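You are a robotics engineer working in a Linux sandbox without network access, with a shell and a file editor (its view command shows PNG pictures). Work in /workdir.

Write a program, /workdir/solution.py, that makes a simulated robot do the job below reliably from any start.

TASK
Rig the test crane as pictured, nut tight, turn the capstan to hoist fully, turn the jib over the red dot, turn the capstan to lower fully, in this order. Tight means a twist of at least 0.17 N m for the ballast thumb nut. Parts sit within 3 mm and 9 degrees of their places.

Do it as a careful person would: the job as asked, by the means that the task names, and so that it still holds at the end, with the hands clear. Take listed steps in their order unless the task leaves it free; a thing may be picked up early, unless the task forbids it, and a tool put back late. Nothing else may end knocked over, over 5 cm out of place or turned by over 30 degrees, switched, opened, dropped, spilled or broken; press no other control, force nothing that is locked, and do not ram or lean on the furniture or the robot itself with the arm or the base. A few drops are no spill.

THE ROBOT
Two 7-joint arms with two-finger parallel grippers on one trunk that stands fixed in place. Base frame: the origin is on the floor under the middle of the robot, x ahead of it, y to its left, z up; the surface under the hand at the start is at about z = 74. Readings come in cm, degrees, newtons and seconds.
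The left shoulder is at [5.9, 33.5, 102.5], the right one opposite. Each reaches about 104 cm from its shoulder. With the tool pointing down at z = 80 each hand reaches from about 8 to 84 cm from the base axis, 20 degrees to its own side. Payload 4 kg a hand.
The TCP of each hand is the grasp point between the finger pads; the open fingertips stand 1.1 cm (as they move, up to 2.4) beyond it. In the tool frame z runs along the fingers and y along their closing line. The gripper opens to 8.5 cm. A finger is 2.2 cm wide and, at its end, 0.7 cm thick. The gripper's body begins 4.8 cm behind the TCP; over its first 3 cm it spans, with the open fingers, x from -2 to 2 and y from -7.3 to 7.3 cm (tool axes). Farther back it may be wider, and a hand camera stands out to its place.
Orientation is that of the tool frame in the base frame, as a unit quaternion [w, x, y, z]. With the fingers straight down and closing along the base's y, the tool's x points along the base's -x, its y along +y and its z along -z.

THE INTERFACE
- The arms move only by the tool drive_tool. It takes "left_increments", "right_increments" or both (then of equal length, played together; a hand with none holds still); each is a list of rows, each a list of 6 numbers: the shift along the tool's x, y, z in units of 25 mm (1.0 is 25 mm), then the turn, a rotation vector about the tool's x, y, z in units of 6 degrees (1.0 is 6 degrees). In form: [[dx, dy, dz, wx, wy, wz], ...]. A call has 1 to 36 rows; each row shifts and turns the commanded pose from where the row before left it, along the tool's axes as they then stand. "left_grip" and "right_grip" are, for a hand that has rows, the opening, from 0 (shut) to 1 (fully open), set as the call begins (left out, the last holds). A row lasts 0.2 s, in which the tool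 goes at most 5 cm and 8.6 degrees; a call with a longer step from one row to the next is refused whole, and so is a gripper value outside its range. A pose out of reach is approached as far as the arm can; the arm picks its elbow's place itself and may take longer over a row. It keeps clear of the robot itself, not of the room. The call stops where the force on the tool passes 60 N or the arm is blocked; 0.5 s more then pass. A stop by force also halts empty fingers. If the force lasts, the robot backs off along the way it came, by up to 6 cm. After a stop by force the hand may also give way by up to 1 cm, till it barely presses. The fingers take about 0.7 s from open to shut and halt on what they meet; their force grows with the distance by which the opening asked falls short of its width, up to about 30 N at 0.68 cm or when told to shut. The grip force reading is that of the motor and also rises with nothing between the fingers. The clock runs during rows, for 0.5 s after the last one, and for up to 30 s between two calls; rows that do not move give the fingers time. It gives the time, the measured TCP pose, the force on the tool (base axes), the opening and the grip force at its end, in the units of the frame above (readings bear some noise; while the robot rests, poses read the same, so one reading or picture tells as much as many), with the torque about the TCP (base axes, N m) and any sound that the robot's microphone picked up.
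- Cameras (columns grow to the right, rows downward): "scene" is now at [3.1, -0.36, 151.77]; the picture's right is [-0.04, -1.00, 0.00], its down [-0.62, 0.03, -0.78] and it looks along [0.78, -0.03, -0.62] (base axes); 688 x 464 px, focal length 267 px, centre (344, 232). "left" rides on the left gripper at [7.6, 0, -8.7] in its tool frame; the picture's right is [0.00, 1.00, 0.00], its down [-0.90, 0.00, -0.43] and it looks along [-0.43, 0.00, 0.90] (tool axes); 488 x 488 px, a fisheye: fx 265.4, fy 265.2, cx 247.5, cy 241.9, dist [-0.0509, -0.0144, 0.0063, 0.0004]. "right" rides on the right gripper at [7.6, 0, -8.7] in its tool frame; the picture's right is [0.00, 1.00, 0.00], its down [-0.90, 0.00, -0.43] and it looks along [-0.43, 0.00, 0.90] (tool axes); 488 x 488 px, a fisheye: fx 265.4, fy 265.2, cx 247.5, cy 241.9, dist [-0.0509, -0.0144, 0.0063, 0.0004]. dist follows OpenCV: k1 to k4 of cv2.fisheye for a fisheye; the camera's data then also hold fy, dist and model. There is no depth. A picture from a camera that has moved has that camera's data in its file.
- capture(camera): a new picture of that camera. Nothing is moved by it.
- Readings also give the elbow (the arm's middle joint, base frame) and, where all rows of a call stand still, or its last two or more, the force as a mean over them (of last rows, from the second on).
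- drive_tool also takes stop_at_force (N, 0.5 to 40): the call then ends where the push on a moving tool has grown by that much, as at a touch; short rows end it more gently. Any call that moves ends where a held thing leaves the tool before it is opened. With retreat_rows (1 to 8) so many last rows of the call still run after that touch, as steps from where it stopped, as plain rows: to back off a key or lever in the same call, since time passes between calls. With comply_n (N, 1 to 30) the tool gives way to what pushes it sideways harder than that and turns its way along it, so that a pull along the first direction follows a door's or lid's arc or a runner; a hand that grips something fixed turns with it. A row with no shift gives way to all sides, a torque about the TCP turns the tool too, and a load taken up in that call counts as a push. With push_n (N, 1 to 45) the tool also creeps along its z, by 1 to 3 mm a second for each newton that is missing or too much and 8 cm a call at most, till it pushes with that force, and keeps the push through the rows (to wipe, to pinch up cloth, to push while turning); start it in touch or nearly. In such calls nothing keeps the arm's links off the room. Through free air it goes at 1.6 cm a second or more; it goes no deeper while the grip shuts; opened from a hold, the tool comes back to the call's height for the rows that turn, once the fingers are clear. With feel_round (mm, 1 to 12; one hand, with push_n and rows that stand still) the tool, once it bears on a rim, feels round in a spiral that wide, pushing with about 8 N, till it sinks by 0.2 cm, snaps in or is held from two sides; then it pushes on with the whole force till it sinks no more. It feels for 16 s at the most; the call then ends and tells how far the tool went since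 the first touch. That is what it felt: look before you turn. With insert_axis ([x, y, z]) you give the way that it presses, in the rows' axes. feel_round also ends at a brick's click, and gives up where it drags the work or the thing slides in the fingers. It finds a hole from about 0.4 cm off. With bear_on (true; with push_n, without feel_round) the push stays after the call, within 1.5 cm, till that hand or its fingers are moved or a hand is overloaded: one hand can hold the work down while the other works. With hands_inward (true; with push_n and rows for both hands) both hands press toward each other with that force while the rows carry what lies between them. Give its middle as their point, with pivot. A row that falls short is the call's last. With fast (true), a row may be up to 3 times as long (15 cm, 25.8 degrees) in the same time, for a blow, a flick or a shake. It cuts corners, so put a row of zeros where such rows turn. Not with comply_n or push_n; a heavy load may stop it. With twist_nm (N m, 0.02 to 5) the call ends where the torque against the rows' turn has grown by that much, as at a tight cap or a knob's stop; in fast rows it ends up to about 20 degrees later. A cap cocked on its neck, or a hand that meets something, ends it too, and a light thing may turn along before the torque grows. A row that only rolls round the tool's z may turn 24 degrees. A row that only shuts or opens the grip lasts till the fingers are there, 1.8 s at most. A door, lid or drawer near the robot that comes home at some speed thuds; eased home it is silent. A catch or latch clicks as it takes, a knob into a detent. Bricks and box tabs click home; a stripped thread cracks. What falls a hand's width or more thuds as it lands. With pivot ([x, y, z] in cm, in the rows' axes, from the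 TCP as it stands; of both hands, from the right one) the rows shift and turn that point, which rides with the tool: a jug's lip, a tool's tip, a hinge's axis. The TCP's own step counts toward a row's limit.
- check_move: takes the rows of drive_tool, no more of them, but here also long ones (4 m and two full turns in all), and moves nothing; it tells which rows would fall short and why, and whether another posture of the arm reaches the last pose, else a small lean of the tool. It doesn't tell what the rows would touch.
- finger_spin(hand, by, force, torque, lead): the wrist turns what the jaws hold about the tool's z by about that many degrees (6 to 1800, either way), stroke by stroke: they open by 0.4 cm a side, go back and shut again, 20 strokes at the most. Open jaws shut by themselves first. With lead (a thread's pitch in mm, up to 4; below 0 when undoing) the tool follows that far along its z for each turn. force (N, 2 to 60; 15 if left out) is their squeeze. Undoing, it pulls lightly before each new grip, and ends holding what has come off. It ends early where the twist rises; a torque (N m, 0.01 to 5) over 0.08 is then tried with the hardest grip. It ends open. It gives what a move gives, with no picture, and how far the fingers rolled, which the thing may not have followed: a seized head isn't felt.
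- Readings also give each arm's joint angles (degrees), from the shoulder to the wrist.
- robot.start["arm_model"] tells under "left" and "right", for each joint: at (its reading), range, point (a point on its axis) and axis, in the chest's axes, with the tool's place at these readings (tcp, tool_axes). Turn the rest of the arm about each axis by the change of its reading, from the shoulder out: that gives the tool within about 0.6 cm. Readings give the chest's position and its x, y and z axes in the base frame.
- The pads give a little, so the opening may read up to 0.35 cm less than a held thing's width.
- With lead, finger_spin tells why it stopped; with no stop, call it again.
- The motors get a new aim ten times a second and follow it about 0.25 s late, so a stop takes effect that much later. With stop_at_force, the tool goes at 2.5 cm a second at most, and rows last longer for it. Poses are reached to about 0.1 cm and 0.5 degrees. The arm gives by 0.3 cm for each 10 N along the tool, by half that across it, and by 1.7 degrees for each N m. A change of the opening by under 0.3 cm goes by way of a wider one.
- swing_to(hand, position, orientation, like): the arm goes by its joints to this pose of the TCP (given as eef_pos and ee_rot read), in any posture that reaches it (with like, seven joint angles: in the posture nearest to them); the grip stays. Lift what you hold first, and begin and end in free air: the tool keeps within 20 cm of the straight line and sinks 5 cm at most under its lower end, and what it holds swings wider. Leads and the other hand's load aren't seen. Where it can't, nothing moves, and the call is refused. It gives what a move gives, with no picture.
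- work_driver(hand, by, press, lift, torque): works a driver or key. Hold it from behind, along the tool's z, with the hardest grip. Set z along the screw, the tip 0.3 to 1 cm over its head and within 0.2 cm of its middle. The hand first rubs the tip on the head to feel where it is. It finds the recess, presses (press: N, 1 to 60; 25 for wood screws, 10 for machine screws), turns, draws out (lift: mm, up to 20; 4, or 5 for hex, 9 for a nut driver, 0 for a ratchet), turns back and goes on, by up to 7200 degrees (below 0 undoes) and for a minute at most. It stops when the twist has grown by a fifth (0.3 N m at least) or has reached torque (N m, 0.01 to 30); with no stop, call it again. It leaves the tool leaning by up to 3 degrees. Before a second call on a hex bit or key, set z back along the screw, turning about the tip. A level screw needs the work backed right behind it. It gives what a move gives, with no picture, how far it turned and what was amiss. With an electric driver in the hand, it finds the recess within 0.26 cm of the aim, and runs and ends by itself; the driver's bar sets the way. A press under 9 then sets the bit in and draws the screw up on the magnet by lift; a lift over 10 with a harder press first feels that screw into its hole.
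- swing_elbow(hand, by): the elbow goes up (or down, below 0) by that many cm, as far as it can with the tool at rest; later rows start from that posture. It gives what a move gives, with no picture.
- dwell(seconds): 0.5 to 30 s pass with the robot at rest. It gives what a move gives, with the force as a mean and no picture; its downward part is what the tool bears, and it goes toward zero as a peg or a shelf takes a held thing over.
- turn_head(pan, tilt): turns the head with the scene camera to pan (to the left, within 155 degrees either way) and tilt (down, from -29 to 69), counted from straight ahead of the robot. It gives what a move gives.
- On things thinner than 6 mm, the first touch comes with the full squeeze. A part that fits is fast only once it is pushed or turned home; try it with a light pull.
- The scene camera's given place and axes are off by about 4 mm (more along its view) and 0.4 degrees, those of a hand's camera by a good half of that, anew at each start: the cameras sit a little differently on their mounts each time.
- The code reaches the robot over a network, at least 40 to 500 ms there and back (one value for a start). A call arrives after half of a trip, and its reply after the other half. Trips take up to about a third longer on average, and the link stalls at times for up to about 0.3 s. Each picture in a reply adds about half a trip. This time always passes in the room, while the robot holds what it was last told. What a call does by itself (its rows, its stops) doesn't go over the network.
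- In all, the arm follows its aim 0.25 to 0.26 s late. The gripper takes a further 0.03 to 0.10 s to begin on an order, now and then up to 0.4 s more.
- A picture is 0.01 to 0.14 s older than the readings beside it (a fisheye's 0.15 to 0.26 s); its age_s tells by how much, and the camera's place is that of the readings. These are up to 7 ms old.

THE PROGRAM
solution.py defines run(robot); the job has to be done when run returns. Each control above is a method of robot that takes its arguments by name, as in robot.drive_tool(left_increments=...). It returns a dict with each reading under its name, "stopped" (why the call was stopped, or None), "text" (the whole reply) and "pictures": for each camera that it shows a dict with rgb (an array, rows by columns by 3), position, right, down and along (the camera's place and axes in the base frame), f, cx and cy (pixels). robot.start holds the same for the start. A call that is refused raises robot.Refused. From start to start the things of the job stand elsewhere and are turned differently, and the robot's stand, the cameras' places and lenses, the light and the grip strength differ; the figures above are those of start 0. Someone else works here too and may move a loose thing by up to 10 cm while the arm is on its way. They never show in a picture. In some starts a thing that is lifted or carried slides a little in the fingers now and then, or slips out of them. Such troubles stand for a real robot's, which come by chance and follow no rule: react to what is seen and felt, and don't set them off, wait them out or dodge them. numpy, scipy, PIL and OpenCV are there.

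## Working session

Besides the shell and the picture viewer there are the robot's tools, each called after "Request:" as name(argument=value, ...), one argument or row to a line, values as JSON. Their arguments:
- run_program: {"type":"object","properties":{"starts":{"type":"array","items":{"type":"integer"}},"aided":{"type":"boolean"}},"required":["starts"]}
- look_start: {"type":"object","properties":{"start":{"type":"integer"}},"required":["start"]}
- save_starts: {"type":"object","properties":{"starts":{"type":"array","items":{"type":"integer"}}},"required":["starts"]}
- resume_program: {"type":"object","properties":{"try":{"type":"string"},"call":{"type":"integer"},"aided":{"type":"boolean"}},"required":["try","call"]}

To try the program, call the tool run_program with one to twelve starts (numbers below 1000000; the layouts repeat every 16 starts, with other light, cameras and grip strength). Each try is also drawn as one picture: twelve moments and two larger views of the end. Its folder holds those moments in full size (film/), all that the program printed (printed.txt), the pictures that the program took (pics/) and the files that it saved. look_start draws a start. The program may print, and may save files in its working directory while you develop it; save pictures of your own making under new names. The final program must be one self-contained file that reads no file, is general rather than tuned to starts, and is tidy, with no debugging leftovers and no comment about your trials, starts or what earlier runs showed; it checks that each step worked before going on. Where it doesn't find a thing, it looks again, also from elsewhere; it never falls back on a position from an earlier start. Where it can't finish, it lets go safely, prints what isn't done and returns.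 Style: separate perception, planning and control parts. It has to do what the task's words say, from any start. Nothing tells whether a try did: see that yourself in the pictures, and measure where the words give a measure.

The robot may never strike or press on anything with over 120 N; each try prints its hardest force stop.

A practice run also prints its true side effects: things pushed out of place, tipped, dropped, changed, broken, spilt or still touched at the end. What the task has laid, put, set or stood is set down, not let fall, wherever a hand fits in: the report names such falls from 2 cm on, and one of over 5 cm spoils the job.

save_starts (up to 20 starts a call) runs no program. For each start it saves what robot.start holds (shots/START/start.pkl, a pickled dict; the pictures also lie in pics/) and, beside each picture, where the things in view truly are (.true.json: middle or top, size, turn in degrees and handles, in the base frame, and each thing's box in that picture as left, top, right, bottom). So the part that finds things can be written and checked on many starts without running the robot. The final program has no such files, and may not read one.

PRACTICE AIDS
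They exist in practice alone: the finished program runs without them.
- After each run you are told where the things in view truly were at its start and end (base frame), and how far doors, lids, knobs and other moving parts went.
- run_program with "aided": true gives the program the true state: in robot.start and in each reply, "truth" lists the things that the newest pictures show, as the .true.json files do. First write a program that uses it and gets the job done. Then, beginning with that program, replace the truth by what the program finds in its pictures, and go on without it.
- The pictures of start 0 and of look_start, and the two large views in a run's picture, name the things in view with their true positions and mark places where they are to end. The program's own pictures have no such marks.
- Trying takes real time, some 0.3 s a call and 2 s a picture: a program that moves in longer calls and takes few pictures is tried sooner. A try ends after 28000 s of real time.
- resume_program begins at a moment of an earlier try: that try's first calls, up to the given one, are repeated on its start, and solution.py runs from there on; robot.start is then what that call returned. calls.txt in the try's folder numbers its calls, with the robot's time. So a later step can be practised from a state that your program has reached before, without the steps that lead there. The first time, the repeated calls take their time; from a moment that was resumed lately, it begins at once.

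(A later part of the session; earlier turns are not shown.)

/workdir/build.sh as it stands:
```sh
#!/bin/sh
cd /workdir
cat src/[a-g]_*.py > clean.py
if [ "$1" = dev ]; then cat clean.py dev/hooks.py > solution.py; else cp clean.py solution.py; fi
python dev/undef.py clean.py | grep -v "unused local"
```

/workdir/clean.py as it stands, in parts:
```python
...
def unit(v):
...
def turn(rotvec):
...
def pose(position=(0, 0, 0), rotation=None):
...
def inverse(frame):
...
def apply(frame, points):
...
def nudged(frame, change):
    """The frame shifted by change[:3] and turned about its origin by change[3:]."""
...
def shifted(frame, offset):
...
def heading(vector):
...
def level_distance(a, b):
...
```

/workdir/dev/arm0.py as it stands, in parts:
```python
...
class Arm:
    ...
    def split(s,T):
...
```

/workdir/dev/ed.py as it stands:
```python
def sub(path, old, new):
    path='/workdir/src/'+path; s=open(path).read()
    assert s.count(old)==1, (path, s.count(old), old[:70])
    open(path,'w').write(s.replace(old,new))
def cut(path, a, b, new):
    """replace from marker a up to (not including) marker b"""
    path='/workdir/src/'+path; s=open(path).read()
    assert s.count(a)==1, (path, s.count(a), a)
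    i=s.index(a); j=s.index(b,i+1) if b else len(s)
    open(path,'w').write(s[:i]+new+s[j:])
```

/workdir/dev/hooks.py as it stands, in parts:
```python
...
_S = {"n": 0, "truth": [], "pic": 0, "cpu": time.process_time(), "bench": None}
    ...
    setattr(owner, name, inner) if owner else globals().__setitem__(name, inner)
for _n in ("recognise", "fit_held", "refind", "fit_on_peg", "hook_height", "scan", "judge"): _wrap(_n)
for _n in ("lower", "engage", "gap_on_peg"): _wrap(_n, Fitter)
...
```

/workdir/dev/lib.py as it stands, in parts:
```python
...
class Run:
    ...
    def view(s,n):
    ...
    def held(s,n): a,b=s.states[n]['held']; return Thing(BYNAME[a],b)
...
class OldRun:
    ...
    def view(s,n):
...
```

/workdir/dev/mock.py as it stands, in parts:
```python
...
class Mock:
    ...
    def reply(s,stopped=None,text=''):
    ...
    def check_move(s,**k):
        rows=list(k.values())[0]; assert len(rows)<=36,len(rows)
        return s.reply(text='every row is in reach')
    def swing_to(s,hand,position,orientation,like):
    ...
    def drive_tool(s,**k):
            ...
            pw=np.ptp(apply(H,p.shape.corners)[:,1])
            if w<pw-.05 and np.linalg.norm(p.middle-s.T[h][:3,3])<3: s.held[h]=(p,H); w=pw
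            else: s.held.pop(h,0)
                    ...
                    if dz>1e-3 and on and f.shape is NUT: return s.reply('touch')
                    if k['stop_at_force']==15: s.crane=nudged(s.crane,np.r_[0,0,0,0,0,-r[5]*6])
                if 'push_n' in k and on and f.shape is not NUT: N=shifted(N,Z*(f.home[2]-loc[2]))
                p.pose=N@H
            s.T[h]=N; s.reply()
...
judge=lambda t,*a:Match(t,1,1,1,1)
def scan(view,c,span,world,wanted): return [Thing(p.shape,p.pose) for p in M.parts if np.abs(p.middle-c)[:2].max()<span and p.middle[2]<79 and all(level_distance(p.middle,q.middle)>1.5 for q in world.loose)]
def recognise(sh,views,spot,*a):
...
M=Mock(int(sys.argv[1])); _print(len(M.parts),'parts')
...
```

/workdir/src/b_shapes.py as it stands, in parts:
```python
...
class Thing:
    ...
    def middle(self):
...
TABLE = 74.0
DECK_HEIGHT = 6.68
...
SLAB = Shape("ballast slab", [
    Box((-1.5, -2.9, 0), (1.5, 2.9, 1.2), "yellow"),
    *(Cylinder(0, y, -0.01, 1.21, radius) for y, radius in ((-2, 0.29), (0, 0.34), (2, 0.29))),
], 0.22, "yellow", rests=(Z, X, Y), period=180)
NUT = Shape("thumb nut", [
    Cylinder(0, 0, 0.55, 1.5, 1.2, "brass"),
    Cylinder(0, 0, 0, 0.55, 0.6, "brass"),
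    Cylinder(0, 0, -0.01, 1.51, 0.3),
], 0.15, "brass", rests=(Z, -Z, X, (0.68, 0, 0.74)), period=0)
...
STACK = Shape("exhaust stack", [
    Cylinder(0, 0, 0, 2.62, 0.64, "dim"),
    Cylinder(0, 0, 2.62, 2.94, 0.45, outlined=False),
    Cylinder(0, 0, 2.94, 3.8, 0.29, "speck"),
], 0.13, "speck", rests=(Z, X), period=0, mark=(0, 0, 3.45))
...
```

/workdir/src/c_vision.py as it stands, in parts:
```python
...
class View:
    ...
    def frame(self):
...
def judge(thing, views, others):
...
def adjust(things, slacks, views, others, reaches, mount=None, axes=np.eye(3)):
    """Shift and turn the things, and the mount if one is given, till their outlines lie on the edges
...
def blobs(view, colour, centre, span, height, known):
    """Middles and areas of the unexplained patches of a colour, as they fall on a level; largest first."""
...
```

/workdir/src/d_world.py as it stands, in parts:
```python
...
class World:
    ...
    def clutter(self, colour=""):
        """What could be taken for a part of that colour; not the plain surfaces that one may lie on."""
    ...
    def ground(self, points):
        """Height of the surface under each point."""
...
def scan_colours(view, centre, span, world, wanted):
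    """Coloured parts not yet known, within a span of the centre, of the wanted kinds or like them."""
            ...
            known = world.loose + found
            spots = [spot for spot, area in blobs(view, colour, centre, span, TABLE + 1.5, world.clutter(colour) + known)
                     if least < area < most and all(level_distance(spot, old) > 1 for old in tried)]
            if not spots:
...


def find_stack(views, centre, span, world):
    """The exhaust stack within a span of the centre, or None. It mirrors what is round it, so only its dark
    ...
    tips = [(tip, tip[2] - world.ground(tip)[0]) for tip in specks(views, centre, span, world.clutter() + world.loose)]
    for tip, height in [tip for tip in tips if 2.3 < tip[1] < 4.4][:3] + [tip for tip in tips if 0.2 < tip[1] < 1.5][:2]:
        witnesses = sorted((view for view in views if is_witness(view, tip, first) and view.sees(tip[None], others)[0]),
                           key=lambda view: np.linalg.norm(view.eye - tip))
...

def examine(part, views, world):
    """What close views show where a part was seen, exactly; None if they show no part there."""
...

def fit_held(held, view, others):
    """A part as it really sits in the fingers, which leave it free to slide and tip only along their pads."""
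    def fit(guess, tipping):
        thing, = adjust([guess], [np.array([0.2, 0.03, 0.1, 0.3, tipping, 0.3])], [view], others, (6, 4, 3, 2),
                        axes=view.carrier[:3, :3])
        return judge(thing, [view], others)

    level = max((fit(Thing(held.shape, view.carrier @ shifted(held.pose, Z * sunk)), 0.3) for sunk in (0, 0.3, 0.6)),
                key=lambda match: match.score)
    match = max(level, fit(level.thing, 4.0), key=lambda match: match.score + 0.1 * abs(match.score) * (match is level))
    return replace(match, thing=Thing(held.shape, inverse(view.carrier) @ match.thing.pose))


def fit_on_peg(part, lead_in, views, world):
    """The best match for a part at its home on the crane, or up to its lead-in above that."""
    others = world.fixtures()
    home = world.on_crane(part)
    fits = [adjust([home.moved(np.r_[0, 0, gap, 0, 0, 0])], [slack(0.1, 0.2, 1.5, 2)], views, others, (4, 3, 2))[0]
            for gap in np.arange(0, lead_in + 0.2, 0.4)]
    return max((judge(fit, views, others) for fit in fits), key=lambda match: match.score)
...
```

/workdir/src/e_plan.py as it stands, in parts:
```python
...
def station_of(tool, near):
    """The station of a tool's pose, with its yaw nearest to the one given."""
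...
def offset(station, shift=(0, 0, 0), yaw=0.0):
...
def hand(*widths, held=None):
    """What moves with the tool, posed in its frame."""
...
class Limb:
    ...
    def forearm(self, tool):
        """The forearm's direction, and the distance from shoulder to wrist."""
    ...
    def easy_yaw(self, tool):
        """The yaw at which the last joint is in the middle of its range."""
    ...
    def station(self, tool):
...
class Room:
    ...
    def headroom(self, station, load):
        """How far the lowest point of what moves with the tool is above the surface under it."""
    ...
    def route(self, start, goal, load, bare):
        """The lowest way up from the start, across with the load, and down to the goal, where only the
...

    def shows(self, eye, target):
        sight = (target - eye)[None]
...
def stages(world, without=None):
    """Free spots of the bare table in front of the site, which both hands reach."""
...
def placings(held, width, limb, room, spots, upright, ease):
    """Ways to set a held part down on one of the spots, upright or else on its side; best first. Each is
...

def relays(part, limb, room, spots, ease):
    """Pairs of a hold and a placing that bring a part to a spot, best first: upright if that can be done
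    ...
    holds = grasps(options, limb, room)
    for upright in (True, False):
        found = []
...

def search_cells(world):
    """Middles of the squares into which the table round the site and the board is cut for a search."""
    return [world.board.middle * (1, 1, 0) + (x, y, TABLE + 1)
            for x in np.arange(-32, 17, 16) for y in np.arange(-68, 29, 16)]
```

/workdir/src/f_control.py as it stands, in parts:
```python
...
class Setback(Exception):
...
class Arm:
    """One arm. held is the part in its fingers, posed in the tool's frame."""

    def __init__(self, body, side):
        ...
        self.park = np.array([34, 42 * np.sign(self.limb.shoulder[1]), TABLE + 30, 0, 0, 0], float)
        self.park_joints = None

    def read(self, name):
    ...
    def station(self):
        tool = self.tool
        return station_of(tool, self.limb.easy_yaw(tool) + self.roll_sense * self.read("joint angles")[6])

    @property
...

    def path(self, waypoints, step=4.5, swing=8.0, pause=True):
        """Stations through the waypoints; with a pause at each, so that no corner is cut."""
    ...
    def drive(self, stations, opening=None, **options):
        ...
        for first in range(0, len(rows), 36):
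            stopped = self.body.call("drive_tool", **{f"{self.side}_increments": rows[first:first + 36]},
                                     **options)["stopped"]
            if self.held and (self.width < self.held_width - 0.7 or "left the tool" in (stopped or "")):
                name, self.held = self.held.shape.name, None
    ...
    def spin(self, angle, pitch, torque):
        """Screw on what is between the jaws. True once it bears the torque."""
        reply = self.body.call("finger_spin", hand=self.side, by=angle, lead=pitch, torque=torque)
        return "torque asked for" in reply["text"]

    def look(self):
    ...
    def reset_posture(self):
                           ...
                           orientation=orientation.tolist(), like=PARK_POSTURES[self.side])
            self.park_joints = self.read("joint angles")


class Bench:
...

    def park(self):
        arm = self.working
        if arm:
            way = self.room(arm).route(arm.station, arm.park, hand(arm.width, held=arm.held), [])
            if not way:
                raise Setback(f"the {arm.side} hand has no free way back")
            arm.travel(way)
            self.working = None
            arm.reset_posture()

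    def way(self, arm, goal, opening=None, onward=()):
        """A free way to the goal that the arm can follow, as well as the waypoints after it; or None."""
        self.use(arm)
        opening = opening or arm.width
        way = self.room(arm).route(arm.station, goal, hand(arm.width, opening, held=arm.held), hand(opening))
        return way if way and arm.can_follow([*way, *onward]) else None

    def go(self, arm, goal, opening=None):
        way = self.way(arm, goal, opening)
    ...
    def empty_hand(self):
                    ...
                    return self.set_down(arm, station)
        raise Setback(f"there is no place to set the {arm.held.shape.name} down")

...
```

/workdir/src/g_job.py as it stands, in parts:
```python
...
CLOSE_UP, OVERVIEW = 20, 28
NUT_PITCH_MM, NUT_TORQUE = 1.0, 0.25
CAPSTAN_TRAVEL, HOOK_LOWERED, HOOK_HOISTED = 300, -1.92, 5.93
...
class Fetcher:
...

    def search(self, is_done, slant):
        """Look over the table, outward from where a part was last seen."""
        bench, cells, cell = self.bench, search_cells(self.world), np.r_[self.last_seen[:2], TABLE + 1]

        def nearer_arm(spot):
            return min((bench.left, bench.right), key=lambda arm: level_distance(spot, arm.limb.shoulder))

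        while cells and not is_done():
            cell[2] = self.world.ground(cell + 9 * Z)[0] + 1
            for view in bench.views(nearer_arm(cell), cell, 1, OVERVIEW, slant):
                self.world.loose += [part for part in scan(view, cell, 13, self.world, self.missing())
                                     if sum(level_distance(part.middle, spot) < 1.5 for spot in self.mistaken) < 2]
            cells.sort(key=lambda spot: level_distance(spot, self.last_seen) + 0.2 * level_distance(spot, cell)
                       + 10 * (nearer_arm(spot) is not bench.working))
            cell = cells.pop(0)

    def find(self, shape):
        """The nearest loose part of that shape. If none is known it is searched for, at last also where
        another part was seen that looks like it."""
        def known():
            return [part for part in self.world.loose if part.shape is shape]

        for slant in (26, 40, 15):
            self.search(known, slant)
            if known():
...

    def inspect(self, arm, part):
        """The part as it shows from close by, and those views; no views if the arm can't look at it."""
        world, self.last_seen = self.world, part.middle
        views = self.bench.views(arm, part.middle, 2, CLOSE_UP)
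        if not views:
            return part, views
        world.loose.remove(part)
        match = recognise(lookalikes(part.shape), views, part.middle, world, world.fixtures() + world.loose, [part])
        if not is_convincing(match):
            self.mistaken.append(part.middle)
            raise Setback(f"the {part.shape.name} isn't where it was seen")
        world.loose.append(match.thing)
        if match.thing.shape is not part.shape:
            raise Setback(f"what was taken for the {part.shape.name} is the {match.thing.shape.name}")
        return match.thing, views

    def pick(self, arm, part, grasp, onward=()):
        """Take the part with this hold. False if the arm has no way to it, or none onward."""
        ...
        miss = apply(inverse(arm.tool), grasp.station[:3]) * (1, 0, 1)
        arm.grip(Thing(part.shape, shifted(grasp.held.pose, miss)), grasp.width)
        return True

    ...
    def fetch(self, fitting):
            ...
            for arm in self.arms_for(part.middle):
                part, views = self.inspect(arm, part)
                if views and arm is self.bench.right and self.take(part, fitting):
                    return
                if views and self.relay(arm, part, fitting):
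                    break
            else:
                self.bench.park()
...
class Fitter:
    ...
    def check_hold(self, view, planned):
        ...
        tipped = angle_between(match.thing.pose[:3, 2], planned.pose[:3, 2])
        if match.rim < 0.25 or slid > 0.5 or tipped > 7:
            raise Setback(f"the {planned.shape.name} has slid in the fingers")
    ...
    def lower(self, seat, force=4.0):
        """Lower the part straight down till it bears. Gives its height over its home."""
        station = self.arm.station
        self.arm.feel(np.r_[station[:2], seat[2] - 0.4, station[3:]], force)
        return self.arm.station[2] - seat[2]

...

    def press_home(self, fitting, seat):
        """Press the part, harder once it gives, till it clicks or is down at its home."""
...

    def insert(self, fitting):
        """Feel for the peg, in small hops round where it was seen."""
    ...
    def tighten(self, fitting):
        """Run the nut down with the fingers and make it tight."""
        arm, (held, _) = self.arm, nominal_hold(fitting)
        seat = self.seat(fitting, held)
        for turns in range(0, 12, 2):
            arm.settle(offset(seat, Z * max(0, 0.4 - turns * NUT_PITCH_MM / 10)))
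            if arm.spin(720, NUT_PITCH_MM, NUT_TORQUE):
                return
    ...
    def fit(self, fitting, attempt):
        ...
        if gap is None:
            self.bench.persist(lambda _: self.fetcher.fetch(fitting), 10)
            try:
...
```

```bash
cd /workdir/dev && export OMP_NUM_THREADS=1 OPENBLAS_NUM_THREADS=1; python - <<'EOF'
from ed import *
cut('d_world.py','def fit_held','def fit_on_peg','''def fit_held(held, view, others):
    """A part as it really sits in the fingers, which leave it free to slide and tip only along their pads.
    One view hardly tells a shift to the side from sinking: a small one is taken as the first, a large one
    as the second."""
    tool = view.carrier

    def fit(start, sideways, sinking, tipping):
        spread = np.array([sideways, 0.03, sinking, 0.3, tipping, 0.3])
        thing, = adjust([Thing(held.shape, tool @ start)], [spread], [view], others, (6, 4, 3, 2), axes=tool[:3, :3])
        return replace(judge(thing, [view], others), thing=Thing(held.shape, inverse(tool) @ thing.pose))

    match, sunk = fit(held.pose, 0.2, 0.1, 0.3), fit(shifted(held.pose, 0.4 * Z), 0.03, 0.3, 0.3)
    if sunk.thing.middle[2] > held.middle[2] + 0.27 and sunk.score > match.score - 0.05 * abs(match.score):
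        match = sunk
    tipped = fit(match.thing.pose, 0.1, 0.1, 4.0)
    return tipped if tipped.score > match.score + 0.1 * abs(match.score) + 0.3 else match


''')
EOF
python t_held.py
```

```text
start11  slab old [-0.03, 0.03, -0.04] new [ 0.06  0.07 -0.11] d [0.1  0.07 0.03] tilt 0.1 0 26.2 0.78
start11  slab old [-0.02, -0.02, 0.04] new [ 0.02 -0.    0.01] d [0.11 0.07 0.09] tilt 0.0 0 26.5 0.83
start11  slab old [0.03, 0.03, 0.01] new [ 0.11  0.01 -0.04] d [-0.    0.08 -0.02] tilt 0.1 1 25.7 0.78
start11  slab old [-0.04, 0.06, -0.04] new [ 0.06  0.06 -0.02] d [-0.    0.08  0.01] tilt 0.7 0 25.8 0.80
start11  slab old [-0.05, 0.05, 0.05] new [0.01 0.03 0.02] d [ 0.03  0.01 -0.03] tilt 0.4 0 27.0 0.81
start11  slab old [-0.02, 0.05, 0.05] new [0.03 0.05 0.01] d [ 0.03  0.01 -0.04] tilt 0.1 0 25.6 0.79
start11 b nut old [-0.07, -0.0, 0.02] new [0.05 0.06 0.05] d [0.11 0.04 0.01] tilt 0.2 0 5.0 0.48
start11 b nut old [-0.05, 0.05, 0.1] new [0.08 0.12 0.13] d [ 0.15 -0.01  0.01] tilt 0.4 0 5.4 0.50
start11  hood old [0.01, 0.03, -0.17] new [ 0.01  0.05 -0.22] d [ 0.01  0.15 -0.03] tilt 0.2 0 23.4 0.57
start11  hood old [0.02, -0.02, -0.13] new [-0.01  0.02 -0.22] d [ 0.03  0.12 -0.05] tilt 2.2 2 22.3 0.52
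start11 stack old [0.03, -0.01, 0.06] new [0.13 0.02 0.04] d [0.07 0.01 0.03] tilt 0.3 1 1.7 0.52
start11 stack old [0.04, -0.03, 0.04] new [ 0.07 -0.01  0.05] d [ 0.08 -0.01  0.01] tilt 0.6 0 1.3 0.45
start11 cab old [0.04, 0.0, 0.01] new [0.15 0.09 0.01] d [0.1  0.12 0.27] tilt 0.4 1 18.2 0.60
start11 cab old [-0.03, -0.02, 0.07] new [0.09 0.06 0.05] d [0.13 0.07 0.38] tilt 1.1 1 19.0 0.65
start11  knob old [0.03, -0.02, -0.21] new [ 0.11  0.05 -0.19] d [-0.07  0.12  0.01] tilt 0.1 0 8.2 0.52
start11  knob old [-0.01, -0.03, -0.19] new [ 0.09  0.03 -0.17] d [-0.04  0.09  0.02] tilt 0.3 1 6.3 0.51
start1  slab old [-0.07, -0.04, -0.11] new [ 0.1  -0.05 -0.02] d [-0.03  0.   -0.15] tilt 0.1 0 25.8 0.76
start1  slab old [-0.0, -0.05, -0.11] new [ 0.12 -0.09 -0.06] d [-0.01  0.   -0.01] tilt 0.6 1 25.7 0.79
start1  slab old [-0.02, -0.11, -0.08] new [ 0.12 -0.14 -0.05] d [ 0.12  0.1  -0.01] tilt 0.1 0 25.9 0.77
start1  slab old [-0.03, -0.12, -0.11] new [ 0.1  -0.14 -0.03] d [0.1  0.13 0.01] tilt 0.2 0 25.4 0.76
start1  slab old [-0.09, -0.11, -0.04] new [ 0.03 -0.11  0.01] d [-0.05  0.06 -0.05] tilt 0.1 0 25.9 0.76
start1  slab old [-0.04, -0.1, -0.11] new [ 0.09 -0.12 -0.08] d [-0.04  0.07  0.07] tilt 0.4 0 24.8 0.74
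start1 b nut old [0.08, 0.07, -0.04] new [0.2  0.02 0.01] d [ 0.   -0.02  0.  ] tilt 0.4 1 5.1 0.58
start1 b nut old [0.06, -0.04, -0.04] new [ 0.18 -0.04  0.02] d [ 0.02 -0.04 -0.  ] tilt 0.1 0 4.9 0.42
start1  hood old [-0.2, -0.03, -0.28] new [ 0.01 -0.05 -0.19] d [-0.03  0.29 -0.01] tilt 0.3 0 22.4 0.63
start1  hood old [-0.02, -0.01, -0.2] new [ 0.1  -0.01 -0.16] d [ 0.07  0.16 -0.07] tilt 2.4 2 20.3 0.48
start1 stack old [-0.0, -0.07, -0.03] new [ 0.09 -0.09 -0.  ] d [ 0.07  0.07 -0.09] tilt 0.2 0 1.3 0.49
start1 stack old [-0.04, -0.11, 0.02] new [ 0.07 -0.1   0.07] d [ 0.1   0.03 -0.02] tilt 1.1 1 0.9 0.40
start1 cab old [0.04, -0.01, -0.19] new [ 0.17 -0.02 -0.12] d [ 0.   -0.01  0.33] tilt 0.4 1 16.7 0.60
start1 cab old [-0.05, 0.07, -0.02] new [ 0.1   0.02 -0.01] d [ 0.03 -0.06  0.33] tilt 1.0 1 17.2 0.56
start1  knob old [0.03, -0.13, -0.22] new [ 0.13 -0.21 -0.3 ] d [-0.    0.33  0.01] tilt 0.2 0 7.8 0.53
start1  knob old [0.08, -0.09, -0.23] new [ 0.19 -0.16 -0.28] d [-0.    0.32  0.01] tilt 1.3 1 6.6 0.48
start4  slab old [-0.07, -0.01, 0.05] new [-0.3  -0.01 -0.1 ] d [ 0.04  0.45 -0.15] tilt 0.4 1 25.3 0.80
start4  slab old [0.04, -0.08, 0.07] new [-0.23 -0.07 -0.11] d [ 0.04  0.46 -0.12] tilt 0.3 0 26.1 0.81
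start4  slab old [-0.04, -0.06, -0.09] new [-0.12 -0.08 -0.06] d [ 0.18  0.01 -0.09] tilt 0.1 0 28.5 0.83
start4  slab old [-0.0, -0.04, -0.03] new [-0.13 -0.06 -0.01] d [ 0.19 -0.   -0.01] tilt 0.2 0 27.6 0.81
start4  slab old [0.03, -0.01, 0.09] new [-0.08 -0.04  0.07] d [-0.04  0.44  0.04] tilt 0.2 1 28.3 0.82
start4  slab old [0.09, 0.0, 0.35] new [-0.1  -0.01  0.06] d [-0.03  0.43  0.05] tilt 0.9 0 27.0 0.80
start4 b nut old [-0.0, 0.0, 0.07] new [-0.17  0.05  0.16] d [0.   0.07 0.02] tilt 0.2 0 5.4 0.57
start4 b nut old [0.01, 0.01, 0.09] new [-0.11  0.05  0.16] d [0.04 0.03 0.03] tilt 0.2 0 4.8 0.40
start4  hood old [-0.14, -0.05, -0.18] new [-0.24 -0.06 -0.17] d [0.01 0.37 0.05] tilt 0.2 0 23.9 0.64
start4  hood old [0.0, 0.02, -0.11] new [-0.22 -0.01 -0.19] d [0.02 0.36 0.08] tilt 2.7 2 22.2 0.55
start4 stack old [-0.01, -0.03, 0.01] new [-0.05 -0.04  0.1 ] d [ 0.09  0.06 -0.09] tilt 0.4 0 1.5 0.50
start4 stack old [-0.04, -0.04, 0.09] new [-0.08 -0.07  0.22] d [ 0.12  0.02 -0.04] tilt 0.2 1 1.2 0.43
start4 cab old [0.07, -0.01, -0.01] new [-0.1  -0.07  0.07] d [0.16 0.08 0.1 ] tilt 0.5 0 19.6 0.65
start4 cab old [-0.02, 0.04, 0.02] new [-0.16 -0.07  0.06] d [0.18 0.04 0.27] tilt 0.9 1 19.0 0.64
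start4  knob old [0.04, -0.09, -0.18] new [-0.12 -0.07 -0.08] d [-0.01  0.2   0.02] tilt 0.1 0 8.1 0.56
start4  knob old [-0.02, -0.02, -0.12] new [-0.14  0.02  0.02] d [0.01 0.08 0.02] tilt 1.4 2 5.1 0.44
```

```bash
cd /workdir/dev && export OMP_NUM_THREADS=1 OPENBLAS_NUM_THREADS=1; python - <<'EOF'
from ed import *
# ---- planning
sub('e_plan.py','''    def shows(self, eye, target):''','''    def routes(self, limb, start, goal, load, bare):
        """The straight route, and then some by way of a point that the arm reaches with ease."""
        yield self.route(start, goal, load, bare)
        middle = (start + goal) / 2
        for end in (start, goal, middle):
            via = np.r_[limb.shoulder[:2] + 45 * unit(end[:2] - limb.shoulder[:2]), end[2], 0, 0, middle[5]]
            first = self.route(start, via, load, [])
            second = first and self.route(first[1], goal, load, bare)
            yield second and first[:2] + second

    def shows(self, eye, target):''')
cut('e_plan.py','def search_cells',None,'''def search_cells(world):
    """Middles of the squares into which the table round the site and the board is cut for a search."""
    board = apply(inverse(world.site.pose), world.board.middle)
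    return [apply(world.site.pose, (u, v, 1 - DECK_HEIGHT))
            for u in np.arange(11, board[0] - 28, -14) for v in np.arange(-22, 21, 14)]
''')
# ---- control
cut('f_control.py','    def park(self):','    def go(self','''    def park(self):
        arm = self.working
        if arm:
            self.go(arm, arm.park)
            self.working = None
            arm.reset_posture()

    def way(self, arm, goal, opening=None, onward=()):
        """A free way to the goal that the arm can follow, as well as the waypoints after it; or None."""
        self.use(arm)
        opening = opening or arm.width
        ways = self.room(arm).routes(arm.limb, arm.station, goal, hand(arm.width, opening, held=arm.held), hand(opening))
        return next((way for way in ways if way and arm.can_follow([*way, *onward])), None)

''')
# ---- job
sub('g_job.py','NUT_PITCH_MM, NUT_TORQUE = 1.0, 0.25','NUT_PITCH_MM = 1.0\nNUT_TORQUES = (0.24, 0.24, 0.24, 0.21, 0.21, 0.19, 0.19)')
sub('g_job.py','''        """Run the nut down with the fingers and make it tight."""''','''        """Run the nut down with the fingers and make it tight. Fingers that slip on it are asked for less."""''')
sub('g_job.py','''        for turns in range(0, 12, 2):
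            arm.settle(offset(seat, Z * max(0, 0.4 - turns * NUT_PITCH_MM / 10)))
            if arm.spin(720, NUT_PITCH_MM, NUT_TORQUE):''','''        for turns, torque in zip(itertools.count(0, 2), NUT_TORQUES):
            arm.settle(offset(seat, Z * max(0, 0.4 - turns * NUT_PITCH_MM / 10)))
            if arm.spin(720, NUT_PITCH_MM, torque):''')
cut('g_job.py','    def search(self','    def find(self','''    def search(self, is_done, slant):
        """Look over the table, outward from where a part was last seen."""
        bench, world, views = self.bench, self.world, []
        cells, cell = search_cells(world), np.r_[self.last_seen[:2], TABLE + 1]

        def nearer_arm(spot):
            return min((bench.left, bench.right), key=lambda arm: level_distance(spot, arm.limb.shoulder))

        def note(parts):
            world.loose += [part for part in parts
                            if part and sum(level_distance(part.middle, spot) < 1.5 for spot in self.mistaken) < 2]

        while cells and not is_done():
            cell[2] = world.ground(cell + 9 * Z)[0] + 1
            for view in bench.views(nearer_arm(cell), cell, 1, OVERVIEW, slant):
                views = [view, *views[:7]]
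                note(scan_colours(view, cell, 13, world, self.missing()))
                if STACK in self.missing():
                    note([find_stack(views, cell, 15, world)])
            cells.sort(key=lambda spot: level_distance(spot, self.last_seen) + 0.2 * level_distance(spot, cell)
                       + 10 * (nearer_arm(spot) is not bench.working))
            cell = cells.pop(0)

''')
cut('g_job.py','    def inspect(self','    def pick(self','''    def inspect(self, arm, part):
        """The part as it shows from close by; None if the arm can't look at it."""
        self.last_seen = part.middle
        views = self.bench.views(arm, part.middle, 2, CLOSE_UP)
        if len(views) < 2:
            return None
        self.world.loose.remove(part)
        seen = examine(part, views, self.world)
        if not seen:
            self.mistaken.append(part.middle)
            raise Setback(f"the {part.shape.name} isn't where it was seen")
        self.world.loose.append(seen)
        if seen.shape is not part.shape:
            raise Setback(f"what was taken for the {part.shape.name} is the {seen.shape.name}")
        return seen

''')
sub('g_job.py','''                part, views = self.inspect(arm, part)
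                if views and arm is self.bench.right and self.take(part, fitting):
                    return
                if views and self.relay(arm, part, fitting):
                    break
''','''                seen = self.inspect(arm, part)
                if seen and arm is self.bench.right and self.take(seen, fitting):
                    return
                if seen and self.relay(arm, seen, fitting):
                    break
                part = seen or part
''')
sub('g_job.py','''        arm.grip(Thing(part.shape, shifted(grasp.held.pose, miss)), grasp.width)
        return True''','''        self.mistaken.append(part.middle)
        arm.grip(Thing(part.shape, shifted(grasp.held.pose, miss)), grasp.width)
        self.mistaken.pop()
        return True''')
sub('g_job.py','slid > 0.5 or','slid > 0.7 or')
sub('g_job.py','''            station = self.arm.station
            self.arm.drive([np.r_[station[:3] + 0.25 * Z, seat[3:5], seat[5] + yaw]])
            if self.lower(seat, 6.0) < 0.25:''','''            self.arm.drive(self.arm.path([np.r_[self.arm.station[:3] + 0.25 * Z, seat[3:5], seat[5] + yaw]]))
            if self.lower(seat, 6.0) < SLAB_SEATED:''')
sub('g_job.py','NUT_PITCH_MM = 1.0','SLAB_SEATED = 0.65\nNUT_PITCH_MM = 1.0')
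cut('g_job.py','    def press_home(self','    def insert(self','''    def press_home(self, fitting, seat, clicks):
        """Press the part, harder once it gives, till one more click than these is heard or it is down."""
        for force in (7, 12, 18):
            if self.bench.body.clicks > clicks:
                return True
            self.arm.press(force)
            gap = self.arm.station[2] - seat[2]
            if gap > fitting.lead_in - 0.12:
                break
        return self.bench.body.clicks > clicks or gap < 0.3

    def engage(self, fitting, seat):
        """Lower the part from over its peg. True if it went on."""
        clicks = self.bench.body.clicks
        gap = self.lower(seat)
        if fitting.shape is SLAB:
            return gap < SLAB_SEATED or gap < fitting.lead_in - 0.4 and self.slide_home(fitting, seat)
        if fitting.shape is NUT:
            return gap < fitting.lead_in - 0.06 and self.start_thread(fitting, seat)
        return self.press_home(fitting, seat, clicks)

''')
sub('g_job.py','self.fetcher.fetch(fitting), 10)','self.fetcher.fetch(fitting), 14)')
EOF
cd ..; sed -i 's/"hook_height", "scan", "judge")/"hook_height", "scan_colours", "find_stack", "judge")/' dev/hooks.py; ./build.sh dev; grep -n "heard" runs/013_start4/log.txt | cut -c1-330
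```

```text
unused globals ['run']
long lines [899, 915, 1512]
469:365 t=606.0 cpu=0.0 insert>engage>lower>feel drive_tool r increm=8 stop_a=4.0 -> [61.25, -24.47, 83.6, 0.11, 0.34, 0.57] F[-1.6, 0.8, 1.3] M[0.08, 0.14, 0.03] w4.99 j[8, 45, 0, 78, 0, 56, -8] right joints allow a turn about the tool's z of: [200.0, -220.0]|heard: snap|stopped in row 8 (right hand): TOUCH
552:434 t=692.1 cpu=0.0 insert>engage>press_home>press drive_tool r increm=4 push_n=7.0 -> [61.37, -25.64, 86.63, 0.23, 0.35, 0.8] F[-0.4, 0.5, 1.3] M[0.02, 0.06, -0.01] w1.26 j[5, 43, -4, 76, 2, 60, -8] right joints allow a turn about the tool's z of: [200.0, -220.0]|heard: snap
619:489 t=768.7 cpu=0.0 insert>engage>lower>feel drive_tool r increm=8 stop_a=4.0 -> [53.94, -25.35, 84.55, 0.23, -0.46, 181.38] F[3.9, 0.5, -2.9] M[-0.05, 0.23, -0.07] w3.85 j[-18, 45, -45, 94, 37, 56, 141] right joints allow a turn about the tool's z of: [360.0, -50.0]|heard: snap|stopped in row 8 (right hand): TOUCH
697:553 t=852.1 cpu=0.0 insert>engage>press_home>press drive_tool r increm=4 push_n=7.0 -> [57.32, -19.04, 86.63, -0.57, 0.07, 91.3] F[-0.5, 2.2, 6.3] M[0.06, 0.19, -0.04] w2.98 j[-6, 46, -40, 82, 32, 63, 51] right joints allow a turn about the tool's z of: [290.0, -140.0]|heard: snap
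```

```bash
cd /workdir/dev && export OMP_NUM_THREADS=1 OPENBLAS_NUM_THREADS=1; python - <<'EOF'
from ed import *
cut('g_job.py','    def press_home(self','    def engage(self','''    def press_home(self, fitting, seat, clicks):
        """Press the part, harder once it gives, till one more click than these is heard or it is down."""
        for force in (7, 12, 18):
            self.arm.press(force)
            gap = self.arm.station[2] - seat[2]
            if self.bench.body.clicks > clicks:
                return True
            if gap > fitting.lead_in - 0.12:
                return False
        return gap < 0.3

''')
sub('g_job.py','''        self.mistaken.append(part.middle)
        arm.grip(Thing(part.shape, shifted(grasp.held.pose, miss)), grasp.width)
        self.mistaken.pop()
''','''        try:
            arm.grip(Thing(part.shape, shifted(grasp.held.pose, miss)), grasp.width)
        except Setback:
            self.mistaken.append(part.middle)
            raise
''')
sub('e_plan.py','''def relays(part''','''def ways_to_let_go(held, width, limb, room, start):
    """Stations at which to set a held part down: upright, else on its side, else just as it is held."""
    spots = stages(room.world)
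    for upright in (True, False):
        options = placings(held, width, limb, room, spots, upright, lambda _: 0)
        yield from (station for _, station, _ in itertools.islice(options, 8))
    for station in (np.r_[spot[:2], start[2:]] for spot in spots):
        yield offset(station, -Z * room.headroom(station, hand(width, held=held)))


def relays(part''')
cut('f_control.py','        for upright in (True, False):','        raise Setback(f"there is no place','''        for station in ways_to_let_go(arm.held, arm.width, arm.limb, self.room(arm), arm.station):
            if self.way(arm, offset(station, 2.5 * Z), onward=[station]):
                return self.set_down(arm, station)
''')
sub('d_world.py','''    for tip, height in [tip for tip in tips if 2.3 < tip[1] < 4.4][:3] + [tip for tip in tips if 0.2 < tip[1] < 1.5][:2]:
''','''    standing, lying = ([tip for tip in tips if low < tip[1] < high] for low, high in ((2.3, 4.4), (0.2, 1.5)))
    for tip, height in standing[:3] + lying[:2]:
''')
sub('d_world.py','''            spots = [spot for spot, area in blobs(view, colour, centre, span, TABLE + 1.5, world.clutter(colour) + known)
''','''            patches = blobs(view, colour, centre, span, TABLE + 1.5, world.clutter(colour) + known)
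            spots = [spot for spot, area in patches
''')
sub('f_control.py','''        ways = self.room(arm).routes(arm.limb, arm.station, goal, hand(arm.width, opening, held=arm.held), hand(opening))
''','''        load = hand(arm.width, opening, held=arm.held)
        ways = self.room(arm).routes(arm.limb, arm.station, goal, load, hand(opening))
''')
s=open('mock.py').read()
s=s.replace('''def scan(view,c,span,world,wanted): return [Thing(p.shape,p.pose) for p in M.parts if np.abs''','''def find_stack(views,c,span,world): return next((t for t in scan_colours(views[0],c,span,world,0,True) if t.shape is STACK),None)
def scan_colours(view,c,span,world,wanted,stack=False): return [Thing(p.shape,p.pose) for p in M.parts if (stack or p.shape is not STACK) and np.abs''')
s=s.replace('''        return s.reply(text='every row is in reach')''','''        h=list(k)[0].split('_')[0]; T=s.T[h]; limb=getattr(_S['bench'],h).limb
        for r in rows:
            r=np.array(r); T=T@pose(r[:3]*2.5,turn(r[3:]*6))
            if limb.forearm(T)[1]>72.8: return s.reply(text='short')
        return s.reply(text='every row is in reach')''')
open('mock.py','w').write(s)
EOF
cd ..; ./build.sh dev; for n in 1 7; do (timeout 500 python dev/mock.py $n 2>&1 | tail -22 | tr '\n' '|' | cut -c1-1500; echo) & done; wait; for n in 8 10; do (timeout 500 python dev/mock.py $n 2>&1 | tail -22 | tr '\n' '|' | cut -c1-1500; echo) & done; wait; grep -c short /tmp/mock{1,7,8,10}/log.txt
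```

```text
unused globals ['run']
long lines []
8 parts|0 Now finding the crane.|35 Setback: the right hand has no free way to its aim.|60 Setback: the right hand has no free way to its aim.|84 Setback: the right hand has no free way to its aim.|84 Not done: finding the crane and all after it, since the right hand has no free way to its aim.|84 Setback: the right hand has no free way to its aim.|85 Setback: the right hand has no free way to its aim.|90 calls 112 pics 24 cpu 8|over 0|

8 parts|0 Now finding the crane.|36 Setback: the right hand has no free way to its aim.|60 Setback: the right hand has no free way to its aim.|84 Setback: the right hand has no free way to its aim.|84 Not done: finding the crane and all after it, since the right hand has no free way to its aim.|84 Setback: the right hand has no free way to its aim.|86 Setback: the right hand has no free way to its aim.|90 calls 112 pics 24 cpu 8|over 0|

8 parts|0 Now finding the crane.|57 Now fitting the ballast slab.|115 Now fitting the ballast slab.|168 Now fitting the ballast slab.|219 Now fitting the thumb nut.|288 Now fitting the engine hood.|350 Now fitting the exhaust stack.|409 Now fitting the cab.|474 Now fitting the capstan knob.|527 Now hoisting.|583 Now turning the jib.|613 Now lowering.|635 Setback: the fingers missed the capstan knob.|659 Setback: the fingers missed the capstan knob.|683 Setback: the fingers missed the capstan knob.|683 Not done: lowering and all after it, since the fingers missed the capstan knob.|686 calls 646 pics 121 cpu 54|over 0|

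8 parts|0 Now finding the crane.|57 Now fitting the ballast slab.|107 Now fitting the ballast slab.|159 Now fitting the ballast slab.|211 Now fitting the thumb nut.|280 Now fitting the engine hood.|387 Now fitting the exhaust stack.|421 Now fitting the cab.|485 Now fitting the capstan knob.|546 Now hoisting.|606 Now turning the jib.|636 Now lowering.|657 Setback: the fingers missed the capstan knob.|682 Setback: the fingers missed the capstan knob.|707 Setback: the fingers missed the capstan knob.|707 Not done: lowering and all after it, since the fingers missed the capstan knob.|710 calls 650 pics 121 cpu 53|over 96|

/tmp/mock1/log.txt:29
/tmp/mock7/log.txt:29
/tmp/mock8/log.txt:1
/tmp/mock10/log.txt:0
```

```bash
cd /workdir/dev && export OMP_NUM_THREADS=1 OPENBLAS_NUM_THREADS=1; python - <<'EOF'
from ed import *
cut('e_plan.py','    def routes(self','    def shows(self','''    def routes(self, limb, start, goal, load, bare):
        """The straight route, and then some by way of a point that the arm reaches with ease."""
        yield self.route(start, goal, load, bare)
        for aside, end in itertools.product((0, 25, -25), (start, goal)):
            place = limb.shoulder + 45 * turn(Z * (heading(end[:3] - limb.shoulder) + aside))[:, 0]
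            first = self.route(start, np.r_[place[:2], end[2], 0, 0, end[5]], load, [])
            second = first and self.route(first[1], goal, load, bare)
            yield second and first[:2] + second

''')
EOF
cd ..; ./build.sh dev; for n in 1 7; do (timeout 500 python dev/mock.py $n 2>&1 | tail -22 | tr '\n' '|' | cut -c1-1500; echo) & done; wait; grep -n -B6 -A3 "J7 OVER" /tmp/mock10/log.txt | grep -v "^[0-9]*.J7" | cut -c1-220 | head -40
```

```text
unused globals ['run']
long lines []
8 parts|0 Now finding the crane.|58 Now fitting the ballast slab.|108 Now fitting the ballast slab.|162 Now fitting the ballast slab.|223 Now fitting the thumb nut.|292 Now fitting the engine hood.|330 Now fitting the exhaust stack.|390 Now fitting the cab.|450 Now fitting the capstan knob.|513 Now hoisting.|573 Now turning the jib.|604 Now lowering.|625 Setback: the fingers missed the capstan knob.|647 Setback: the fingers missed the capstan knob.|668 Setback: the fingers missed the capstan knob.|668 Not done: lowering and all after it, since the fingers missed the capstan knob.|671 calls 628 pics 119 cpu 51|over 0|

8 parts|0 Now finding the crane.|58 Now fitting the ballast slab.|110 Now fitting the ballast slab.|163 Now fitting the ballast slab.|221 Now fitting the thumb nut.|364 Now fitting the engine hood.|428 Now fitting the exhaust stack.|494 Now fitting the cab.|562 Now fitting the capstan knob.|628 Now hoisting.|688 Now turning the jib.|718 Now lowering.|740 Setback: the fingers missed the capstan knob.|761 Setback: the fingers missed the capstan knob.|783 Setback: the fingers missed the capstan knob.|783 Not done: lowering and all after it, since the fingers missed the capstan knob.|786 calls 697 pics 129 cpu 60|over 0|

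302-284 t=293.4 cpu=0.0 fetch>relay>pick>travel drive_tool l increm=2 -> [76.99, 23.99, 80.66, 8.53, -22.11, -168.33] F[0.0, 0.0, 0.0] M[-0.03, 0.0, -0.02] w7.20 j[-5, 20, -30, 83, 9, 80, 129] 
303-285 t=293.4 cpu=0.0 relay>pick>_look>look capture l  PIC 60
304-286 t=294.4 cpu=0.0 fetch>relay>pick>settle drive_tool l increm=2 -> [77.37, 24.14, 79.74, 8.53, -22.11, -168.33] F[0.0, 0.0, 0.0] M[-0.03, 0.0, -0.02] w7.20 j[-5, 20, -30, 83, 9, 80, 129] 
305-287 t=296.6 cpu=0.0 fetch>relay>pick>feel drive_tool l increm=8 stop_a=4.0 -> [78.49, 24.57, 77.0, 8.53, -22.11, -168.33] F[0.0, 0.0, 0.0] M[-0.03, 0.0, -0.02] w7.20 j[-5, 20, -30, 83, 9, 80, 129] 
306-288 t=297.4 cpu=0.0 relay>pick>grip>set_fingers drive_tool l increm=1 grip=0.0 -> [78.49, 24.57, 77.0, 8.53, -22.11, -168.33] F[0.0, 0.0, 0.0] M[-0.03, 0.0, -0.02] w5.00 j[-5, 20, -30, 83, 9, 80, 129] 
307-289 t=297.4 cpu=0.5 set_down>go>way>can_follow check_move l increm=12 every row is in reach
310-290 t=305.2 cpu=0.0 relay>set_down>go>travel drive_tool l increm=36 -> [53.3, 3.82, 84.5, -11.5, -30.91, 55.18] F[0.0, 0.0, 0.0] M[-0.03, 0.0, -0.02] w5.00 j[-5, 20, -30, 83, 9, 80, -181] 
327-291 t=308.8 cpu=0.0 relay>set_down>go>travel drive_tool l increm=15 -> [42.61, -4.99, 84.5, -20.0, -34.64, 150.0] F[0.0, 0.0, 0.0] M[-0.03, 0.0, -0.02] w5.00 j[-5, 20, -30, 83, 9, 80, -324] 
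332-292 t=310.0 cpu=0.0 relay>set_down>go>travel drive_tool l increm=3 -> [42.61, -4.99, 78.94, -20.0, -34.64, 510.0] F[0.0, 0.0, 0.0] M[-0.03, 0.0, -0.02] w5.00 j[-5, 20, -30, 83, 9, 80, -338] 
364-293 t=316.2 cpu=0.1 fetch>relay>set_down>feel drive_tool l increm=36 stop_a=3.0 -> [42.61, -4.99, 78.09, -20.0, -34.64, 432.86] F[0.0, 0.0, 0.0] M[-0.03, 0.0, -0.02] w5.00 j[-5, 20, -30, 83, 9, 80, -263] 
367-294 t=317.0 cpu=0.0 relay>set_down>release>set_fingers drive_tool l increm=1 grip=0.76 -> [42.61, -4.99, 78.09, -20.0, -34.64, 432.86] F[0.0, 0.0, 0.0] M[-0.03, 0.0, -0.02] w6.50 j[-5, 20, -30, 83, 9, 80, -263] 
373-295 t=318.4 cpu=0.0 fetch>relay>set_down>withdraw drive_tool l increm=4 -> [40.11, -3.54, 81.53, -20.0, -34.64, 432.86] F[0.0, 0.0, 0.0] M[-0.03, 0.0, -0.02] w6.50 j[-5, 20, -30, 83, 9, 80, -261] 
375-296 t=318.4 cpu=0.1 park>go>way>can_follow check_move l increm=14 every row is in reach
386-297 t=326.2 cpu=0.0 use>park>go>travel drive_tool l increm=36 -> [36.86, 20.65, 94.87, -9.37, -16.24, -157.1] F[0.0, 0.0, 0.0] M[-0.03, 0.0, -0.02] w6.50 j[-5, 20, -30, 83, 9, 80, 112] 
412-298 t=333.0 cpu=0.0 use>park>go>travel drive_tool l increm=31 -> [34.0, 42.0, 104.0, 0.0, 0.0, -360.0] F[0.0, 0.0, 0.0] M[-0.03, 0.0, -0.02] w6.50 j[-5, 20, -30, 83, 9, 80, 356] 
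413-299 t=333.0 cpu=0.0 views>use>park>reset_posture swing_to l positi=[34.0, 42.0, 104.0] -> [34.0, 42.0, 104.0, 0.0, -0.0, -0.0] F[0.0, 0.0, 0.0] M[-0.03, 0.0, -0.02] w6.50 j[-5, 20, -30, 83, 9, 80, -3] 
414-300 t=333.0 cpu=0.1 inspect>views>way>can_follow check_move r increm=2 every row is in reach
```

```bash
cd /workdir/dev && export OMP_NUM_THREADS=1 OPENBLAS_NUM_THREADS=1; python - <<'EOF'
from ed import *
sub('f_control.py','''        self.park_joints = None
''','''        self.park_joints, self.yaw = None, self.wrist_yaw()
''')
sub('f_control.py','''    """One arm. held is the part in its fingers, posed in the tool's frame."""''','''    """One arm. held is the part in its fingers, posed in the tool's frame; yaw keeps count of whole turns."""''')
sub('f_control.py','''        tool = self.tool
        return station_of(tool, self.limb.easy_yaw(tool) + self.roll_sense * self.read("joint angles")[6])
''','''        return station_of(self.tool, self.yaw)
''')
sub('f_control.py','''    def path(self, waypoints''','''    def wrist_yaw(self):
        """The tool's yaw, roughly, as the last joint tells it."""
        return self.limb.easy_yaw(self.tool) + self.roll_sense * self.read("joint angles")[6]

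    def path(self, waypoints''')
sub('f_control.py','''            stopped = self.body.call("drive_tool", **{f"{self.side}_increments": rows[first:first + 36]},
                                     **options)["stopped"]
''','''            halfway = (self.station[5] + stations[:first + 36][-1][5]) / 2
            stopped = self.body.call("drive_tool", **{f"{self.side}_increments": rows[first:first + 36]},
                                     **options)["stopped"]
            self.yaw = station_of(self.tool, halfway)[5]
''')
sub('f_control.py','''lead=pitch, torque=torque)
''','''lead=pitch, torque=torque)
        self.yaw = self.wrist_yaw()
''')
sub('f_control.py','''            self.park_joints = self.read("joint angles")
''','''            self.park_joints = self.read("joint angles")
        self.yaw = self.wrist_yaw()
''')
s=open('mock.py').read()
s=s.replace("""if w<pw-.05 and np.linalg.norm(p.middle-s.T[h][:3,3])<3:""","""if w<pw-.05 and np.linalg.norm(p.middle-s.T[h][:3,3])<3:""")
s=s.replace("""if k['stop_at_force']==15: s.crane=nudged(s.crane,np.r_[0,0,0,0,0,-r[5]*6])""","""if k['stop_at_force']==15:
                        o=s.crane; s.crane=nudged(s.crane,np.r_[0,0,0,0,0,-r[5]*6])
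                        for u in s.parts: u.pose=s.crane@inverse(o)@u.pose""")
open('mock.py','w').write(s)
EOF
cd ..; ./build.sh dev; for n in 10 3; do (timeout 500 python dev/mock.py $n 2>&1 | tail -22 | tr '\n' '|' | cut -c1-1500; echo) & done; wait
```

```text
unused globals ['run']
long lines []
8 parts|0 Now finding the crane.|57 Now fitting the ballast slab.|107 Now fitting the ballast slab.|159 Now fitting the ballast slab.|211 Now fitting the thumb nut.|280 Now fitting the engine hood.|352 Now fitting the exhaust stack.|386 Now fitting the cab.|450 Now fitting the capstan knob.|511 Now hoisting.|571 Now turning the jib.|601 Now lowering.|667 The crane is rigged and tested.|670 calls 620 pics 116 cpu 49|over 54|

8 parts|0 Now finding the crane.|57 Now fitting the ballast slab.|111 Now fitting the ballast slab.|165 Now fitting the ballast slab.|221 Now fitting the thumb nut.|283 Now fitting the engine hood.|316 Now fitting the exhaust stack.|379 Now fitting the cab.|443 Now fitting the capstan knob.|506 Now hoisting.|566 Now turning the jib.|596 Now lowering.|662 The crane is rigged and tested.|665 calls 619 pics 116 cpu 49|over 0|
```

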